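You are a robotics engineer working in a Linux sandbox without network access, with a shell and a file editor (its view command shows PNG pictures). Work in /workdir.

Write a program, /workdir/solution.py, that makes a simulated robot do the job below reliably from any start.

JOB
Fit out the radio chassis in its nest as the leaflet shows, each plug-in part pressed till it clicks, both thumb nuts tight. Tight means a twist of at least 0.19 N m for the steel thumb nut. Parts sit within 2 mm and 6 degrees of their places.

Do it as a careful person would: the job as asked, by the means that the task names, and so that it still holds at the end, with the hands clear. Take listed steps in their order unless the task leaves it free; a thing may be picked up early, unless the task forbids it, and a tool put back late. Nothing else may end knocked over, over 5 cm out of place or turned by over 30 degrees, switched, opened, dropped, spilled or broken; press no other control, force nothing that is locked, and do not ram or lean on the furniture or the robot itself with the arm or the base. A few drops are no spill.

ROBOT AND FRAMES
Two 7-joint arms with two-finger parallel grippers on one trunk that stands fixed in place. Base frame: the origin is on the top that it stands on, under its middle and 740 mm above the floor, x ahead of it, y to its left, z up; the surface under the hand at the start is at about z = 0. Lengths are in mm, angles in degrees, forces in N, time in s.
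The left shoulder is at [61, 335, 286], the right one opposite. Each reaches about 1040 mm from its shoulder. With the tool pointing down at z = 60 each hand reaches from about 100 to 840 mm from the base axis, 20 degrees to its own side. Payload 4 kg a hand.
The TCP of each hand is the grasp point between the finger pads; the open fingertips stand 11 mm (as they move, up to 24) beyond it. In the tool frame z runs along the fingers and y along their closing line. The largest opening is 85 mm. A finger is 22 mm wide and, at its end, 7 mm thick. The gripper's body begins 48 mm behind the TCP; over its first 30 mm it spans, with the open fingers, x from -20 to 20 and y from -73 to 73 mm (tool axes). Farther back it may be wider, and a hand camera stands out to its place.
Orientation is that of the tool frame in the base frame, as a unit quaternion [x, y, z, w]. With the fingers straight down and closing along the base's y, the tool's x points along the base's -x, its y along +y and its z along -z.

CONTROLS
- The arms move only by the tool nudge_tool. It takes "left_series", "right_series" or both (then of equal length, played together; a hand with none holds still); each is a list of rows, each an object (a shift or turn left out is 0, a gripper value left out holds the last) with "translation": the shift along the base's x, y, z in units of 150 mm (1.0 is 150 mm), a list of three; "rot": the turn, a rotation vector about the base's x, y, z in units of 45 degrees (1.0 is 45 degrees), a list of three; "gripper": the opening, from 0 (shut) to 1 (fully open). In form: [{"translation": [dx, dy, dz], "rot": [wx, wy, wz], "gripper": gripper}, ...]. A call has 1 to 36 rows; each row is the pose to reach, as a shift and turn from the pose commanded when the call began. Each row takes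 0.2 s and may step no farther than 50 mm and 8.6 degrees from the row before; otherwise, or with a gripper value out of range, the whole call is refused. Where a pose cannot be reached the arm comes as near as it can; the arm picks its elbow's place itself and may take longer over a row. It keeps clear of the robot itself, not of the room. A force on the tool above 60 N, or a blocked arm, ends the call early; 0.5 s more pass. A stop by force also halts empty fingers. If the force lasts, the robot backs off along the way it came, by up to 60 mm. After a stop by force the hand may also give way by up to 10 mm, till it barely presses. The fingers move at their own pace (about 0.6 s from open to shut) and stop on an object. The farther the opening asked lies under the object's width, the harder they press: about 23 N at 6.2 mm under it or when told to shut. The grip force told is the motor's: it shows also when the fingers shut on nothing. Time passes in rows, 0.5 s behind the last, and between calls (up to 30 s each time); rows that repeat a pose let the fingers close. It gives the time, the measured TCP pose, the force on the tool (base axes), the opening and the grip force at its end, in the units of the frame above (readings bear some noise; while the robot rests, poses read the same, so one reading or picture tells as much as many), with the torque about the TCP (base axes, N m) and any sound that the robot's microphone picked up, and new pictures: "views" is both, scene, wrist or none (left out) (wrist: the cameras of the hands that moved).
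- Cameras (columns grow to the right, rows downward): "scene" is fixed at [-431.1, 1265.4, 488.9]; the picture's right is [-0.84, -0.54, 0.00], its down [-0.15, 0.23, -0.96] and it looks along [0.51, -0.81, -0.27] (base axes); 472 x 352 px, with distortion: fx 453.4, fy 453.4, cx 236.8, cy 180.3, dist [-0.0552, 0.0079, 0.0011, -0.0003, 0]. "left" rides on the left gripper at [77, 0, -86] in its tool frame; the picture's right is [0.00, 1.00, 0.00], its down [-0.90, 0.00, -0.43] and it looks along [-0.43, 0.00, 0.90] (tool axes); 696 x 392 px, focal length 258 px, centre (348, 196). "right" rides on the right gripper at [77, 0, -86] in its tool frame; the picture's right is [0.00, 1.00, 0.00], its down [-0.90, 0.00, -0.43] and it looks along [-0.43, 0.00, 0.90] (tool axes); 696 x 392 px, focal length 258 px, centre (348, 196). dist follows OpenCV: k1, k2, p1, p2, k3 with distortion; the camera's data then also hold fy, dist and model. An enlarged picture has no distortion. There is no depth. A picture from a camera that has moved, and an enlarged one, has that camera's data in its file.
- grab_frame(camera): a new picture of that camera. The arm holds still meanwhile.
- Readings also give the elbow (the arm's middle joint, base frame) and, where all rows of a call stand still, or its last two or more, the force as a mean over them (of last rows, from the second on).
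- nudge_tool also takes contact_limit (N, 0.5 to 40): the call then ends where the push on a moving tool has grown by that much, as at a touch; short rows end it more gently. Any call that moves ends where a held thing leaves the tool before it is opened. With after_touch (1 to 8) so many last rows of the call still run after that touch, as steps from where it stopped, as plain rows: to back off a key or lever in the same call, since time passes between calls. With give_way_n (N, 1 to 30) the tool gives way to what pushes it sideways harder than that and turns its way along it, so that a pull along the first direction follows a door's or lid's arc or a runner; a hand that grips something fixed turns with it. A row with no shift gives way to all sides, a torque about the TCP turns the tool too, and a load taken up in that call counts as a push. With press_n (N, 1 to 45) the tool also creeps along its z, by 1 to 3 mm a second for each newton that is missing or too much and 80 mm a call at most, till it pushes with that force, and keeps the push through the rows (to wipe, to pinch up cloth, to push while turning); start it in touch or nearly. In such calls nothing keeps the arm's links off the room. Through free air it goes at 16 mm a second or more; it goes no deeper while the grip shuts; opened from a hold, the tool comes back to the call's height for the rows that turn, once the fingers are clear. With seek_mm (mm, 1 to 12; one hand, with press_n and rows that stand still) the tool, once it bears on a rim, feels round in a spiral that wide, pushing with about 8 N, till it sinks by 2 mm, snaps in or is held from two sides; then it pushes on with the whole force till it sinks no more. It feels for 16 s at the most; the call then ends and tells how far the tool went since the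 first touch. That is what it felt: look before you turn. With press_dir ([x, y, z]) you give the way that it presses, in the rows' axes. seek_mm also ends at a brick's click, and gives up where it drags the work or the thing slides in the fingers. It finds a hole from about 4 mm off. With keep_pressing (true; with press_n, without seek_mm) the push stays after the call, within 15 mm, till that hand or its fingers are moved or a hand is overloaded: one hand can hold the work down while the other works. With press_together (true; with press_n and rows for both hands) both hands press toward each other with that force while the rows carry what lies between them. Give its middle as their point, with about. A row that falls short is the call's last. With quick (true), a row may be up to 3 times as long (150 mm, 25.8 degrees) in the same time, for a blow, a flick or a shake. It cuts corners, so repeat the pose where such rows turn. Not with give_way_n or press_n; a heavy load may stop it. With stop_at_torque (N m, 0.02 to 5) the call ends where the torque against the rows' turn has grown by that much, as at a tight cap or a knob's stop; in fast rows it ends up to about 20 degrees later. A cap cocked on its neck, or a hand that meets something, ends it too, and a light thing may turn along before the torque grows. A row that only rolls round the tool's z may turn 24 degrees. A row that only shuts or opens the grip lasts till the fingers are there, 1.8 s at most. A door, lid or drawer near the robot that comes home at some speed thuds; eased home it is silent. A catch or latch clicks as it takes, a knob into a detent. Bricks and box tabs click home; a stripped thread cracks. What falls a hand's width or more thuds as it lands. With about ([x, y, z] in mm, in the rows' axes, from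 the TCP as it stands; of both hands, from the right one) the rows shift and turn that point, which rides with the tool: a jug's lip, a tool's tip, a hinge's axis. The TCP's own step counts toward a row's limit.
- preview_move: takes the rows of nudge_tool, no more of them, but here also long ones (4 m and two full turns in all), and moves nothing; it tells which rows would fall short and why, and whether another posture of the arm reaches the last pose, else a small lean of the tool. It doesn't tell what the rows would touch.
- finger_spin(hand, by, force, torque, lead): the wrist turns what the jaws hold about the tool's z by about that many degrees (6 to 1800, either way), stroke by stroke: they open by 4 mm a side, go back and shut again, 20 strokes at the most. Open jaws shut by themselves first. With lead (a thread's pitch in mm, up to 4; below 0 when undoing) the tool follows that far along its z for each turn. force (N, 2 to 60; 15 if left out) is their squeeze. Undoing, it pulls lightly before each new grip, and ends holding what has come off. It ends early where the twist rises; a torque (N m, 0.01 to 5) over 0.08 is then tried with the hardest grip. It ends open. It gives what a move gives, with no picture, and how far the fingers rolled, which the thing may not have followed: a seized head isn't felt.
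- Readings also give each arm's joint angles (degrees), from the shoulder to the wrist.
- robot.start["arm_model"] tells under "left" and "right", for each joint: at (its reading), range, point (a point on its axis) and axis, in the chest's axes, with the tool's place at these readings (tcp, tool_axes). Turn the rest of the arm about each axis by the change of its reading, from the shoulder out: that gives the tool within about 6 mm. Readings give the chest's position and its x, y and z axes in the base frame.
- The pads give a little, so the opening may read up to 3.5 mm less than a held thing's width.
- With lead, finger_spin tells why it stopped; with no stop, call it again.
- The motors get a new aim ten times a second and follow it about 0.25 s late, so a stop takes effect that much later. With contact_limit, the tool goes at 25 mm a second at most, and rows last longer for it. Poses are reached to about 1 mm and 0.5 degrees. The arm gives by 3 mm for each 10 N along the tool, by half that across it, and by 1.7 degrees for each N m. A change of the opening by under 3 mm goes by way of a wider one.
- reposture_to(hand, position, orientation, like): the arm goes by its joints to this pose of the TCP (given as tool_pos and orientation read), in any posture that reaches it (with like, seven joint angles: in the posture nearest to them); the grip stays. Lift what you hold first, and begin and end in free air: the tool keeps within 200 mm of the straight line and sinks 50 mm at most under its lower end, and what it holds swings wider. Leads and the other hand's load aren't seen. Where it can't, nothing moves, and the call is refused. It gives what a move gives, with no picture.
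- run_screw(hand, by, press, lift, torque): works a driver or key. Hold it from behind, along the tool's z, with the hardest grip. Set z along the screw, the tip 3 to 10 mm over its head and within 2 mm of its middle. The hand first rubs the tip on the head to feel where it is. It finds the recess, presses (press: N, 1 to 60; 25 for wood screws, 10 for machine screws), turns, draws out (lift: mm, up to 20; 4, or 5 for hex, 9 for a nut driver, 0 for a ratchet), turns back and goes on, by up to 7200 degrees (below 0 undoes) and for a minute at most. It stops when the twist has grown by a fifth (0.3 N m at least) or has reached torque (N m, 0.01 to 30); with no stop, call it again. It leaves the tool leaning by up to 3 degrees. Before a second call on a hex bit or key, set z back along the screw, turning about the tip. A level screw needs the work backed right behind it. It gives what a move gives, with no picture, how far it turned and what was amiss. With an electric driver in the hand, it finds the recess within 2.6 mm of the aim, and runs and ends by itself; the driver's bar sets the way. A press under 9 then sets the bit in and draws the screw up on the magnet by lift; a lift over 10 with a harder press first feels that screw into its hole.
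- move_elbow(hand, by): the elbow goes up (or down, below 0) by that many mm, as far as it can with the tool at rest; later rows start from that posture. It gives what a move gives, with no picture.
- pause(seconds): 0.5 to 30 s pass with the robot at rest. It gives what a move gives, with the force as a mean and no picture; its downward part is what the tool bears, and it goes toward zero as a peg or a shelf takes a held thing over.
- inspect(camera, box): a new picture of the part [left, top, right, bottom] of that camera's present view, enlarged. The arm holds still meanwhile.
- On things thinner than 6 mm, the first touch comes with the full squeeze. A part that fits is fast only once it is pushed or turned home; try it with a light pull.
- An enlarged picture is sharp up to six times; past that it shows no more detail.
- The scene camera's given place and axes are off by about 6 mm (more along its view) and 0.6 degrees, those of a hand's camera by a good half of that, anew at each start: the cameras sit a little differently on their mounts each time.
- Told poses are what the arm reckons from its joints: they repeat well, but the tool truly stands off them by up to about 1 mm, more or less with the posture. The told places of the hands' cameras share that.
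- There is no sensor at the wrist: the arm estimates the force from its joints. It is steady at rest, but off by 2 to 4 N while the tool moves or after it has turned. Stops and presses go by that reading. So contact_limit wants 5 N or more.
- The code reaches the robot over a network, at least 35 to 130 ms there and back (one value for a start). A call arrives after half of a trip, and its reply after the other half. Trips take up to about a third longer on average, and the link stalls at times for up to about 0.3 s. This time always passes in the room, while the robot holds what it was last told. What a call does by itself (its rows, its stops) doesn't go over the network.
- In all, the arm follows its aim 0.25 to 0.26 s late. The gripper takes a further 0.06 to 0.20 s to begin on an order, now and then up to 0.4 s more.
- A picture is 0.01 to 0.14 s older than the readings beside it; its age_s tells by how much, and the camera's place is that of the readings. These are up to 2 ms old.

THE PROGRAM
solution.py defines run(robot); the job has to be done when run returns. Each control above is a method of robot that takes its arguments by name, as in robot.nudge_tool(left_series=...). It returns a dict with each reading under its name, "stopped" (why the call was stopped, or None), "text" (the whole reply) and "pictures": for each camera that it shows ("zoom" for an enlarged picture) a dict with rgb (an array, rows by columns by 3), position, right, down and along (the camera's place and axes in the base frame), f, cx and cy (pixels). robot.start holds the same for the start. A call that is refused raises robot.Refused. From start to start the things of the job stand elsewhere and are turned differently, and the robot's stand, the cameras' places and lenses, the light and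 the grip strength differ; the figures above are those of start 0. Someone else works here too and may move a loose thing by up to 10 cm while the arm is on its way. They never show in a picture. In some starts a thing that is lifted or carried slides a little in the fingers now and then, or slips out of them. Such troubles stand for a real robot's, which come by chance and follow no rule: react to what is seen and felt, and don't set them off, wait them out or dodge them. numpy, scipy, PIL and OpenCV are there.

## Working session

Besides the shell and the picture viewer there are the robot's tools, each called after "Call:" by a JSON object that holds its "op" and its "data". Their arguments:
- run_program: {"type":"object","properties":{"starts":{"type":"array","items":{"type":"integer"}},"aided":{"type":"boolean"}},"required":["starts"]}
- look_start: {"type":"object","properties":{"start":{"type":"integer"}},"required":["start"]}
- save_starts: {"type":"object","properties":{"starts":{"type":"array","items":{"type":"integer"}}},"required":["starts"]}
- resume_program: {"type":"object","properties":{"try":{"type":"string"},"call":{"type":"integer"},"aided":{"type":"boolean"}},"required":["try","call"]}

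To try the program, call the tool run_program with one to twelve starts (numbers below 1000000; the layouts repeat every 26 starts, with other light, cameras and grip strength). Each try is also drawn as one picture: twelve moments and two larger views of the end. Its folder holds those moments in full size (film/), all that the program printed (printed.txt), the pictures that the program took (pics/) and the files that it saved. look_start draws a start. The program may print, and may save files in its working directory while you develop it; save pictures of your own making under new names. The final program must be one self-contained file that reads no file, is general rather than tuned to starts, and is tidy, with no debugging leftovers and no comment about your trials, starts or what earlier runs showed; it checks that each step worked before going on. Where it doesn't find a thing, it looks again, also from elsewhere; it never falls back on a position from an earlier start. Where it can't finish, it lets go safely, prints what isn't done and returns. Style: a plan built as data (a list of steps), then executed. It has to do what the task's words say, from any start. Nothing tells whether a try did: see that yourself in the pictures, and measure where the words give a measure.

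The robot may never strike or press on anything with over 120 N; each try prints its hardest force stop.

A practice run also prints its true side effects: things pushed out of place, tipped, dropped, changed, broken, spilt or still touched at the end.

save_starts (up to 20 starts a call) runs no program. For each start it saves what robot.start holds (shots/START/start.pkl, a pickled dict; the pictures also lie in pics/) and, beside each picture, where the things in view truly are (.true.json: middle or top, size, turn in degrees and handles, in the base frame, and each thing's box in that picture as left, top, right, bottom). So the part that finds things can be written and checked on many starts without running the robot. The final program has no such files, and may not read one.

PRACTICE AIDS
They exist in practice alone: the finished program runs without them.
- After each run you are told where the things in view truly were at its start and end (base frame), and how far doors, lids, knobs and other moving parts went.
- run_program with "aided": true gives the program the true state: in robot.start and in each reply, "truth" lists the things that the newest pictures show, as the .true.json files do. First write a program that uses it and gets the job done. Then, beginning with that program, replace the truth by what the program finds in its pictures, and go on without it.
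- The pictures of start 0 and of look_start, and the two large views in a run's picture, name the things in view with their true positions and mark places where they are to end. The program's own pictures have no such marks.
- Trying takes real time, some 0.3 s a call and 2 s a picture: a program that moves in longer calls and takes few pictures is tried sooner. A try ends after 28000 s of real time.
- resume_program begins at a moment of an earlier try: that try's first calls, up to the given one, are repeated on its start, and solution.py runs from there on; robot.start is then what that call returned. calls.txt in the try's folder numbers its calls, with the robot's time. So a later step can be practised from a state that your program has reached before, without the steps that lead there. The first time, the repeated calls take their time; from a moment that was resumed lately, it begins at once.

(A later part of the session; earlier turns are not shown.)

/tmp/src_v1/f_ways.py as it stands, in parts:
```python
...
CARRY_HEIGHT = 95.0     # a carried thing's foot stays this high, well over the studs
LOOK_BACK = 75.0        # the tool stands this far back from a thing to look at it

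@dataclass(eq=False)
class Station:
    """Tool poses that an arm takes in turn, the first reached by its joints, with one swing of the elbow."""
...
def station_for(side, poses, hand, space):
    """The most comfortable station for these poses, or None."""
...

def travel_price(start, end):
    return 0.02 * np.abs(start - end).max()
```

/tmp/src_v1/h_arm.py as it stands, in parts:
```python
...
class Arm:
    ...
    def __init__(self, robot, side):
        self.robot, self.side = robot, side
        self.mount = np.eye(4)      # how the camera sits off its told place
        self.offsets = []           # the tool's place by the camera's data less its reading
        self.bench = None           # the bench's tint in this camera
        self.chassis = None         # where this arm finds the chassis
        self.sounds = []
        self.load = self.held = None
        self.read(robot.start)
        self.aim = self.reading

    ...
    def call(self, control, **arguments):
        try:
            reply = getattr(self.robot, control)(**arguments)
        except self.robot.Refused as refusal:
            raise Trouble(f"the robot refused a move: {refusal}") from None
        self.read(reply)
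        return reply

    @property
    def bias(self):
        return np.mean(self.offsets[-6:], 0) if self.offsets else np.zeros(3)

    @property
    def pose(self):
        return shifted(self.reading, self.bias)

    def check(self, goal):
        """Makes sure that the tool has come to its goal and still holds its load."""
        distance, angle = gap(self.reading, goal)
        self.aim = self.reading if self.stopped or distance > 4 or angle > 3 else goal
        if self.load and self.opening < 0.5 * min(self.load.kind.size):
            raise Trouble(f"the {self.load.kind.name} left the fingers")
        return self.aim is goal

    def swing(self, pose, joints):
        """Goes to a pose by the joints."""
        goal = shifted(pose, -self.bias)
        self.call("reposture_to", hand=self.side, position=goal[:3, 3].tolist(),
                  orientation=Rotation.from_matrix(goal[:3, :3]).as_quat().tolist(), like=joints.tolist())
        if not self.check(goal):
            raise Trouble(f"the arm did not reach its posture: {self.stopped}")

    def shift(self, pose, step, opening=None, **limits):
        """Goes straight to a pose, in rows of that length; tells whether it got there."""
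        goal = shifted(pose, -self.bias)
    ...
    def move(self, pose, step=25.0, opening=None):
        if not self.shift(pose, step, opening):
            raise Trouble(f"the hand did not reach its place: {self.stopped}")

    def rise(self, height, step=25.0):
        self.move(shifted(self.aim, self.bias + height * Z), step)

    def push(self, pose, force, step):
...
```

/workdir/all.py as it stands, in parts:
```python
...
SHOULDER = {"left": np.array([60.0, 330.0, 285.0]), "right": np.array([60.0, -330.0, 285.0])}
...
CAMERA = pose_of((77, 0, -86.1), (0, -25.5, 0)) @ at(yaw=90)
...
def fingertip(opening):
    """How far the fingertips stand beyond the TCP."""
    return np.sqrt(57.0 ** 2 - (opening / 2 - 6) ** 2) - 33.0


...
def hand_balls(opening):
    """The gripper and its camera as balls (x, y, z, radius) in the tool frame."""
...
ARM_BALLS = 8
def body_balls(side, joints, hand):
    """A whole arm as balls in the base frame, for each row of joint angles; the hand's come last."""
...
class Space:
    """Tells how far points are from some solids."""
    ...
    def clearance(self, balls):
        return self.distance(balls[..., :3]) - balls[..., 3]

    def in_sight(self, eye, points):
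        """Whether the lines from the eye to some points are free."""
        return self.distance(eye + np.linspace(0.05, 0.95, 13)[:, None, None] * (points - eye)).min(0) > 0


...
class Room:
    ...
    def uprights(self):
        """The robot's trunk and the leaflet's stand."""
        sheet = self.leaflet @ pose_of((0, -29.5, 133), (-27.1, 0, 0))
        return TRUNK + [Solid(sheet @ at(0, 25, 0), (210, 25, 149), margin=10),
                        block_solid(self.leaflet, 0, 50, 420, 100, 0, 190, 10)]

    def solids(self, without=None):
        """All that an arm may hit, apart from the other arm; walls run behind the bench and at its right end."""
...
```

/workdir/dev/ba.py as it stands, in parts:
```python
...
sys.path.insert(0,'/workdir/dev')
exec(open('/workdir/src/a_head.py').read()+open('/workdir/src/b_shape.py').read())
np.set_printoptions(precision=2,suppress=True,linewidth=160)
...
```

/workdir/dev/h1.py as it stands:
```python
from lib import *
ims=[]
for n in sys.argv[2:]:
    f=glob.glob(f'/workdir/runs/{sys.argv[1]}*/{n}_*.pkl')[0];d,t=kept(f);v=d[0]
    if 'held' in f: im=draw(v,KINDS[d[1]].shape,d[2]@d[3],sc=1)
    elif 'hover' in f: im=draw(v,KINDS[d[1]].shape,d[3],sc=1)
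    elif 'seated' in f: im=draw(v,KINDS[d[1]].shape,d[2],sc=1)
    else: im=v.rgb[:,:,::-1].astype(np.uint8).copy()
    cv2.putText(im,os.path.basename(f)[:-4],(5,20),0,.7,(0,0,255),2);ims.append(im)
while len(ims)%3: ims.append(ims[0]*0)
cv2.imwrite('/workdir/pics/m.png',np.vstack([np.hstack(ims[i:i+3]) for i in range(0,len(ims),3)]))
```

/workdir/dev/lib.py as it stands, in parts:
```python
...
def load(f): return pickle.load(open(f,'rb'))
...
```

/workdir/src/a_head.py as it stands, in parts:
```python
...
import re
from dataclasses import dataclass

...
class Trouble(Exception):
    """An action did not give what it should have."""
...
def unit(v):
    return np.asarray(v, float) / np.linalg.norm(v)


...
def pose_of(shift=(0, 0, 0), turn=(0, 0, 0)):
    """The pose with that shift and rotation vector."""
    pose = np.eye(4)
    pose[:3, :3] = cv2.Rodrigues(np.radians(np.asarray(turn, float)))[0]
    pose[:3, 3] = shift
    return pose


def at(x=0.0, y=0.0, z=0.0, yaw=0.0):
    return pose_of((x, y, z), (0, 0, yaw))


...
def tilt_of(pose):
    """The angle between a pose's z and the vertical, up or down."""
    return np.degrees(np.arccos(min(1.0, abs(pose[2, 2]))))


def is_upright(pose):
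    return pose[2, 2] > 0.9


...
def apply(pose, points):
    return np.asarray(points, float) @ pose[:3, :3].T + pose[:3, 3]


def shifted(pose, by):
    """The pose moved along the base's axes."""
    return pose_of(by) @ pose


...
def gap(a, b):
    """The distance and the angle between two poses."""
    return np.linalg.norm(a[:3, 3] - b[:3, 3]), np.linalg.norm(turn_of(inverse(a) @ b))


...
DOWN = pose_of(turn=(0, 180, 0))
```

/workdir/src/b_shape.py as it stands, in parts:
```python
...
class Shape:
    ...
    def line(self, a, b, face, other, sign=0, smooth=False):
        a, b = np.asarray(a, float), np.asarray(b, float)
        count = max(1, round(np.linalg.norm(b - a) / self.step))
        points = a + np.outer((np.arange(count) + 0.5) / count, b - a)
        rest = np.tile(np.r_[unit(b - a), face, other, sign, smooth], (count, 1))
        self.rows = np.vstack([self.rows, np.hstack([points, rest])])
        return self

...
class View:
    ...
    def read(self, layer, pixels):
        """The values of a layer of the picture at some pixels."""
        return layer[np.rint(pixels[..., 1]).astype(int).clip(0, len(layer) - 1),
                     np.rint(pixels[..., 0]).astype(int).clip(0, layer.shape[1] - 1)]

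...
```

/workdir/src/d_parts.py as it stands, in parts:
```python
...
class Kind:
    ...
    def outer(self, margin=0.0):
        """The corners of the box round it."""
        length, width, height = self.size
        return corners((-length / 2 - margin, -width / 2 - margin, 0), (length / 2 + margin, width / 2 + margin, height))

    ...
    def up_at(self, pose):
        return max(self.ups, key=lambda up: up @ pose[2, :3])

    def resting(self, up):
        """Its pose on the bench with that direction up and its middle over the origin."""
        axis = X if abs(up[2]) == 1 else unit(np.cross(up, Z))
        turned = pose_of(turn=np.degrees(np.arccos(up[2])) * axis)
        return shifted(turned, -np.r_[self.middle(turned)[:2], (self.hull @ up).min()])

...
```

```bash
cd /workdir && grep -n '#17[0-6]\]\|#19[6-9]\]\|#20[0-3]\]\|#27[0-5]\]\|#31[7-9]\]\|#32[0-2]\]\|#23[89]\]\|#24[01]\]' runs/023_start4/log.txt | cut -c1-330; cd dev; python3 h1.py 023_start4 030 033 036 040 043 046 2>&1 | tail -3; ls ../runs/023_start4 | sed -n 27,66p | tr '\n' ' '
```

```text
205:[327 #170]       l nudge [  0.     0.   -14.25] g=-1 lim=14 -> [241.9, -147.7, 60.5] w 13.9 F [0.1, 0.6, -0.3] stopped in row 11 (left hand): the force on the tool changed by as much as was asked; the commanded pose now lies on the row's line, as far along as t
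206:[327 #170] plug (0, 0) 14 3.4 [-0.11  0.12] []
207:[330 #171]       l nudge [  0.     0.   -12.45] g=-1 lim=19 -> [242.4, -148.4, 56.9] w 13.9 F [-2.7, 4.4, 15.4]  heard: snap
208:[330 #171] plug (0, 0) 19 -0.2 [-0.81 -0.39] ['snap']
209:[332 #172]       l nudge [0 0 0] g=20 lim=None -> [242.4, -148.3, 56.9] w 20.1 F [-1.3, 0.5, -0.1] 
210:[334 #173]       l nudge [ 0.    0.   73.14] g=-1 lim=None -> [241.7, -148.0, 121.1] w 20.1 F [-0.4, 0.0, -1.3] 
211:[334 #173] TROUBLE the hand did not reach its place: None
212:[336 #175]       l nudge [ 0.    0.   14.53] g=-1 lim=None -> [241.7, -147.7, 135.5] w 20.1 F [-1.4, -0.3, -0.5] 
213:[337 #176] TROUBLE the grey speaker connector is out of reach
226:[375 #196] hover yellow phone connector 0.7576067516713386 0.8641975308641975 [ 0.6  -1.91  0.  ] 0.15198229863641735
227:[375 #196]    kept 037_hover
228:[377 #197]       r nudge [ -6.79  17.34 -50.15] g=-1 lim=None -> [75.2, 249.1, 58.6] w 26.0 F [0.3, 1.2, -2.3] 
229:[379 #198]       r nudge [  0.   0. -22.] g=-1 lim=7 -> [75.1, 248.1, 35.7] w 26.0 F [0.0, 0.5, 1.6] 
230:[381 #199]       r nudge [0 0 0] g=0 lim=None -> [75.1, 248.2, 35.9] w 13.9 F [0.2, 0.7, 1.7] 
231:[382 #200]       r nudge [ 0.  0. 95.] g=-1 lim=None -> [75.2, 248.5, 86.7] w 13.9 F [1.5, -0.3, -1.8]  right hand out of reach, approached as far as the arm can: row 3 (row 3: the arm would meet the other arm; short by 21.0 mm and 0.0 degrees)
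232:[382 #200] TROUBLE the hand did not reach its place: None
233:[385 #203]       r nudge [ 0.    0.   48.05] g=-1 lim=None -> [75.1, 248.4, 86.7] w 13.9 F [1.7, -0.3, -1.5]  right hand out of reach, approached as far as the arm can: row 1 (row 1: the arm would meet the other arm; short by 10.0 mm and 0.0 degrees)
234:[385 #203] STEP silver tuner into its socket left pitch 0 cost 3 final True [ 336.37 -211.17    0.  ]
278:[455 #238]       l nudge [  0.    0.  -16.5] g=-1 lim=9 -> [144.8, -126.0, 53.8] w 21.9 F [1.7, -1.6, 0.3] stopped in row 14 (left hand): the force on the tool changed by as much as was asked; the commanded pose now lies on the row's line, as far along as t heard: snap
279:[456 #239]       l nudge [ 0.    0.   -8.99] g=-1 lim=9 -> [144.9, -126.4, 53.8] w 21.9 F [1.9, 0.6, 1.8] stopped in row 6 (left hand): the force on the tool changed by as much as was asked; the commanded pose now lies on the row's line, as far along as th
280:[456 #239] plug (0, 0) 9 -0.0 [0.04 0.15] ['snap']
281:[458 #240]       l nudge [0 0 0] g=28 lim=None -> [144.8, -126.3, 53.7] w 28.1 F [1.1, 0.8, 0.1]  heard: pop
282:[459 #241]       l nudge [ 0.    0.   73.02] g=-1 lim=None -> [145.2, -126.0, 127.1] w 28.1 F [0.6, 1.8, 0.0] 
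321:[510 #270]       l nudge [ -1.01   0.44 -53.01] g=-1 lim=None -> [278.6, -345.5, 56.7] w 16.8 F [1.3, 0.8, 2.2] 
322:[512 #271]       l nudge [  0.   0. -22.] g=-1 lim=7 -> [278.4, -345.1, 34.7] w 16.8 F [-0.6, 0.0, -1.0] 
323:[513 #272]       l nudge [0 0 0] g=0 lim=None -> [278.4, -345.1, 34.6] w 5.3 F [-1.1, -0.2, 1.0] 
324:[515 #273]       l nudge [ 0.  0. 95.] g=-1 lim=None -> [278.3, -345.8, 128.8] w 0.0 F [-1.5, 0.5, -0.6] 
325:[515 #273] TROUBLE the green blade fuse left the fingers
326:[517 #275]       l nudge [0.   0.   6.67] g=-1 lim=None -> [278.1, -345.7, 127.9] w 0.0 F [-0.9, 1.2, -0.6] stopped in row 1 (left hand): the held thing left the tool; the commanded pose is now the measured one
327:[517 #275] STEP red blade fuse into its socket left pitch 10 cost 11 final False [ 166.47 -332.03    0.  ]
379:[599 #317]       l nudge [  0.69   0.13 -52.98] g=-1 lim=None -> [340.3, -87.7, 53.4] w 24.0 F [3.9, 0.3, 0.5] 
380:[601 #318]       l nudge [  0.   0. -22.] g=-1 lim=7 -> [340.6, -87.6, 31.4] w 24.0 F [-2.4, 0.1, -1.0] 
381:[603 #319]       l nudge [0 0 0] g=0 lim=None -> [340.7, -87.7, 31.5] w 12.1 F [-2.7, 1.7, -0.4] 
382:[604 #320]       l nudge [ 0.  0. 95.] g=-1 lim=None -> [340.6, -87.4, 126.8] w 0.0 F [-2.4, -0.1, -1.5] 
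383:[604 #320] TROUBLE the hold-down bridge left the fingers
384:[606 #322]       l nudge [0.   0.   8.79] g=-1 lim=None -> [340.4, -87.0, 126.5] w 0.0 F [-2.9, 1.0, 2.1] stopped in row 1 (left hand): the held thing left the tool; the commanded pose is now the measured one
385:[606 #322] STEP first thumb nut tight left pitch 0 cost 3 final True [ 218.33 -341.07    0.  ]
027_hover.pkl 028_held.pkl 029_hover.pkl 030_held.pkl 031_held.pkl 032_hover.pkl 033_held.pkl 034_seated.pkl 035_hover.pkl 036_held.pkl 037_hover.pkl 038_hover.pkl 039_held.pkl 040_seated.pkl 041_hover.pkl 042_held.pkl 043_seated.pkl 044_hover.pkl 045_held.pkl 046_seated.pkl 047_hover.pkl 048_hover.pkl 049_held.pkl 050_hover.pkl 051_held.pkl 052_seated.pkl 053_hover.pkl 054_hover.pkl 055_held.pkl 056_nut.pkl 057_nut.pkl 058_nut.pkl 059_hover.pkl 060_held.pkl 061_hover.pkl 062_hover.pkl 063_blob.pkl 064_blob.pkl 065_blob.pkl 066_blob.pkl 
```

```bash
cd /workdir && python3 - <<'EOF'
s=open('src/f_ways.py').read()
i=s.index('@dataclass(eq=False)\nclass Grasp')
s=s[:i]+'''def travel_price(start, end):
    return 0.02 * np.abs(start - end).max()


# ---------------------------------------------------------------- grasps and transfers

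@dataclass(eq=False)
class Grasp:
    """The tool's pose in a thing's frame, the thing's width between the fingers, and which way up it is put down."""
    pose: np.ndarray
    width: float
    up: np.ndarray
    price: float = 0.0


def grasp_from_above(kind, turn, pitch, lowest):
    """The grasp on an upright thing, turned about its axis and pitched about the fingers' closing line."""
    x, y, length, width, _, high = kind.blocks[-1]
    width = length if turn % 180 else width
    tips = max(kind.tips, lowest + 1.5 + 11 * abs(np.sin(np.radians(pitch))))
    middle = (high - tips) / 2
    pose = at(x, y, tips + middle * np.cos(np.radians(pitch)), turn) @ DOWN @ pose_of(turn=pitch * Y)
    return Grasp(pose @ at(z=middle - fingertip(width)), width, Z, 0.2 * abs(pitch) + 0.005 * pitch ** 2)


def grasp_across(kind, closing, approach, ups):
    """The grasp along a direction in the thing that gets most hold, while the fingertips clear the bench in two rests."""
    x, y, length, width, low, high = kind.blocks[-1]
    middle, across = np.array([x, y, (low + high) / 2]), np.cross(closing, approach)
    half = np.array([length, 3 if kind.round else width, high - low]) / 2
    face = np.array(list(itertools.product(*[[0] if closing[k] else np.linspace(-h, h, 21) for k, h in enumerate(half)])))
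    tips = np.array([a * across + b * approach for a in np.arange(-14, 14.1) for b in np.arange(-14, 16.1, 0.5)])
    clear = np.all([(middle + tips + end * across) @ up >= (kind.hull @ up).min() + 1.3 for end in (11, -11) for up in ups], 0)
    beside, behind = (face @ across)[None] - (tips @ across)[:, None], (tips @ approach)[:, None] - (face @ approach)[None]
    hold = clear * ((abs(beside) < 11) & (behind > 0) & (behind < 20)).mean(1) - 0.002 * np.linalg.norm(tips, axis=1)
    width, pose = 2 * half @ abs(closing), pose_of(middle + tips[hold.argmax()])
    pose[:3, :3] = np.stack([across, closing, approach], 1)
    return Grasp(pose @ at(z=-fingertip(width)), width, ups[1], 1 / max(0.001, hold.max()))


def shifting_grasps(kind, up):
    """Grasps for putting a thing down elsewhere, the same way up."""
    pitches = (0, 10, -10, 20, -20, 30, -30, 40, -40, 50, -50)
    if up is Z:
        turns = range(0, 360, 180 if kind.size[0] > 60 else min(90, kind.symmetry))
        return [grasp_from_above(kind, 0 if kind.round else turn, pitch, kind.blocks[-1][4] + 0.5) if turn == 0 else
                grasp_from_above(kind, turn, pitch, kind.blocks[-1][4] + 0.5) for pitch in pitches for turn in turns]
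    closings = [s * axis for axis in ((X,) if kind.round else (X, Y, Z)) for s in (1, -1) if axis @ up == 0]
    grasps = [grasp_across(kind, closing, apply(pose_of(turn=pitch * closing), -up), (up, up)) for closing in closings for pitch in pitches[:7]]
    return [replace(grasp, price=grasp.price + 0.3 * tilt_of(kind.resting(up) @ grasp.pose)) for grasp in grasps]


def righting_grasps(kind, up):
    """Grasps for turning a fallen thing upright, or from its head onto its side; the camera had best be uppermost."""
    after = Y if up[2] == -1 else Z
    axis, angle, grasps = unit(np.cross(up, after)), np.degrees(np.arccos(up @ after)), []
    for share, side in itertools.product((0.3, 0.4, 0.5, 0.6, 0.7), (1, -1)):
        grasp = grasp_across(kind, side * axis, apply(pose_of(turn=share * angle * axis), -up), (up, after))
        grasps.append(replace(grasp, price=grasp.price + 20 * abs(share - 0.55) + 12 * (grasp.pose[:3, 0] @ up < 0)))
    return grasps


@dataclass(eq=False)
class Transfer:
    """How one arm takes a thing and brings it to a goal: its place in the chassis if final, else one on the bench."""
    cost: float
    thing: Thing = None
    grasp: Grasp = None
    take: Station = None
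    goal: np.ndarray = None
    leave: Station = None
    final: bool = False


IMPOSSIBLE = Transfer(np.inf)


def cheapest(transfers):
    return min([IMPOSSIBLE, *transfers], key=lambda transfer: transfer.cost)


class Planner:
    """Chooses the arm, the grasp and the postures for moving one thing."""

    def __init__(self, room, thing, shunned, postures):
        self.thing, self.kind, self.shunned, self.postures = thing, thing.kind, shunned, postures
        self.space, self.sight = Space(room.solids(without=thing)), Space(room.uprights()[-2:])
        self.fittings = []

    def station(self, side, poses, opening):
        station = station_for(side, poses, hand_balls(opening), self.space)
        if station:
            station.cost += sum(25 for other, pose in self.shunned if other == side and max(gap(pose, poses[0])) < 6)
        return station

    def taking(self, side, pose, grasp):
        """The station for a take: the poses to look from, to pause in, to grip in and to lift to."""
        tool = pose @ grasp.pose
        look = tool @ at(z=-LOOK_BACK)
        if self.sight.in_sight((look @ CAMERA)[:3, 3], apply(pose, self.kind.outer()[1::2] * [0.5, 0.5, 1])).all():
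            lifted = shifted(look, (CARRY_HEIGHT + tool[2, 3] - look[2, 3]) * Z)
            station = self.station(side, [look, shifted(tool, 22 * Z), tool, lifted], grasp.width + 12)
            if station:
                station.cost += travel_price(self.postures[side], station.joints[0])
            return station

    def leaving(self, side, goal, grasp, spinning=False):
        """The station for putting down: the pose over the goal and the one at it."""
        tool = goal @ grasp.pose
        station = self.station(side, [shifted(tool, max(35, CARRY_HEIGHT - goal[2, 3]) * Z), tool], grasp.width + 6)
        if station and spinning:
            joints = [np.r_[station.joints[1, :6], roll] for roll in range(-180, 180, 15)]
            station.cost += 3 * max(0, 10 - self.space.clearance(body_balls(side, joints, station.hand[:5]))[:, ARM_BALLS:].min())
        return station

    def plan(self, goal, spinning, spots):
        """The best next transfer toward the goal, if need be by way of one of some free spots on the bench."""
        kind, pose = self.kind, self.thing.pose
        for pitch, side in itertools.product((0,) if spinning else (0, 8, -8, 16, -16, 24, -24), SHOULDER):
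            grasps = {turn: grasp_from_above(kind, turn, pitch, kind.rim) for turn in range(0, 360, min(180, kind.symmetry))}
            leaves = {turn: self.leaving(side, goal, grasp, spinning) for turn, grasp in grasps.items()}
            if any(leaves.values()):
                self.fittings.append((0.4 * abs(pitch) + 0.04 * pitch ** 2, side, goal, grasps, leaves))
        if not self.fittings:
            return IMPOSSIBLE
        best = self.next_lift(pose)
        if best.take and not best.final:
            best = self.via_bench(best, spots)
        if best.cost > (30 if best.final else 90):
            shift = self.easiest_lift(pose, shifting_grasps(kind, kind.up_at(pose)))
            if shift.cost + 25 < best.cost:
                best = cheapest([best, self.via_bench(replace(shift, cost=shift.cost + 20), spots)])
        return best

    def next_lift(self, pose):
        """The lift that rights the thing at that pose, or the transfer that fits it if it is upright."""
        if not is_upright(pose):
            return self.easiest_lift(pose, righting_grasps(self.kind, self.kind.up_at(pose)))
        best = IMPOSSIBLE
        for price, side, goal, grasps, leaves in self.fittings:
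            takes = {turn: self.taking(side, pose, grasp) for turn, grasp in grasps.items() if price < best.cost}
            for a, b in itertools.product(takes, leaves):
                if takes[a] and leaves[b] and (b - a) % self.kind.symmetry == 0:
                    cost = price + takes[a].cost + leaves[b].cost + travel_price(takes[a].joints[-1], leaves[b].joints[0])
                    best = cheapest([best, Transfer(cost, self.thing, grasps[a], takes[a], goal @ at(yaw=b - a), leaves[b], True)])
        return best

    def easiest_lift(self, pose, grasps):
        best = IMPOSSIBLE
        for grasp, side in itertools.product(sorted(grasps, key=lambda grasp: grasp.price), SHOULDER):
            take = grasp.price < best.cost and self.taking(side, pose, grasp)
            if take:
                best = cheapest([best, Transfer(grasp.price + take.cost, self.thing, grasp, take)])
        return best

    def via_bench(self, lift, spots):
        """Ends a lift at the spot and turn from which the thing is easiest to take on."""
        best = IMPOSSIBLE
        for spot, yaw in itertools.product(spots, range(0, 360, 45)):
            rest = at(*spot[:2], 0, yaw) @ self.kind.resting(lift.grasp.up)
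            leave = lift.cost < best.cost - 15 and self.leaving(lift.take.side, rest, lift.grasp)
            if leave and lift.cost + leave.cost < best.cost - 15:
                cost = lift.cost + leave.cost + travel_price(lift.take.joints[-1], leave.joints[0]) + self.next_lift(rest).cost
                best = cheapest([best, replace(lift, cost=cost, goal=rest, leave=leave)])
        return best
'''
s=s.replace('''        return [grasp_from_above(kind, 0 if kind.round else turn, pitch, kind.blocks[-1][4] + 0.5) if turn == 0 else
                grasp_from_above(kind, turn, pitch, kind.blocks[-1][4] + 0.5) for pitch in pitches for turn in turns]''','''        return [grasp_from_above(kind, turn, pitch, kind.blocks[-1][4] + 0.5) for pitch in pitches for turn in turns]''')
s=s.replace('def righting_grasps(kind, up):','def righting_grasps(kind, up):')
open('src/f_ways.py','w').write(s)
h=open('src/a_head.py').read().replace('import dataclass','import dataclass, replace')
open('src/a_head.py','w').write(h)
EOF
```

```text
(no output)
```

```bash
cd /workdir && sed -i 's/    if up is Z:/    if up[2] == 1:/' src/f_ways.py && python3 - <<'EOF'
s=open('src/h_arm.py').read()
def rep(a,b):
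    global s
    assert s.count(a)==1,(a,s.count(a))
    s=s.replace(a,b)
rep('''        self.load = self.held = None
''','''        self.load = None            # the thing in the fingers,
        self.held = None            # its pose in the tool frame,
        self.least_opening = 0.0    # and the opening under which it is gone
''')
i=s.index('    def check(self, goal):');j=s.index('    def swing(')
s=s[:i]+'''    @property
    def dropped(self):
        return self.load is not None and self.opening < self.least_opening

    def arrived(self, goal):
        """Whether the tool has come to its goal; raises if it has lost its load on the way."""
        def near():
            distance, angle = gap(self.reading, goal)
            return distance < 4 and angle < 3

        stopped = self.stopped
        if "left the tool" in (stopped or "") or not stopped and not near():
            self.rest()
        self.aim, self.stopped = goal if near() and not stopped else self.reading, stopped
        if self.dropped:
            raise Trouble(f"the {self.load.kind.name} slipped out of the fingers")
        return self.aim is goal

'''+s[j:]
s=s.replace('self.check(goal)','self.arrived(goal)')
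rep('''    def rise(self, height, step=25.0):
        self.move(shifted(self.aim, self.bias + height * Z), step)
''','''    def rise(self, height):
        """Goes straight up by that much, or as far as it can."""
        pose = shifted(self.aim, self.bias + height * Z)
        if not self.shift(pose, 25):
            self.shift(pose, 25)
''')
open('src/h_arm.py','w').write(s)
EOF
cd dev; python3 h1.py 023_start4 030 031 033 036 039 042 045 049 055 2>&1 | tail -3
```

```text
(no output)
```

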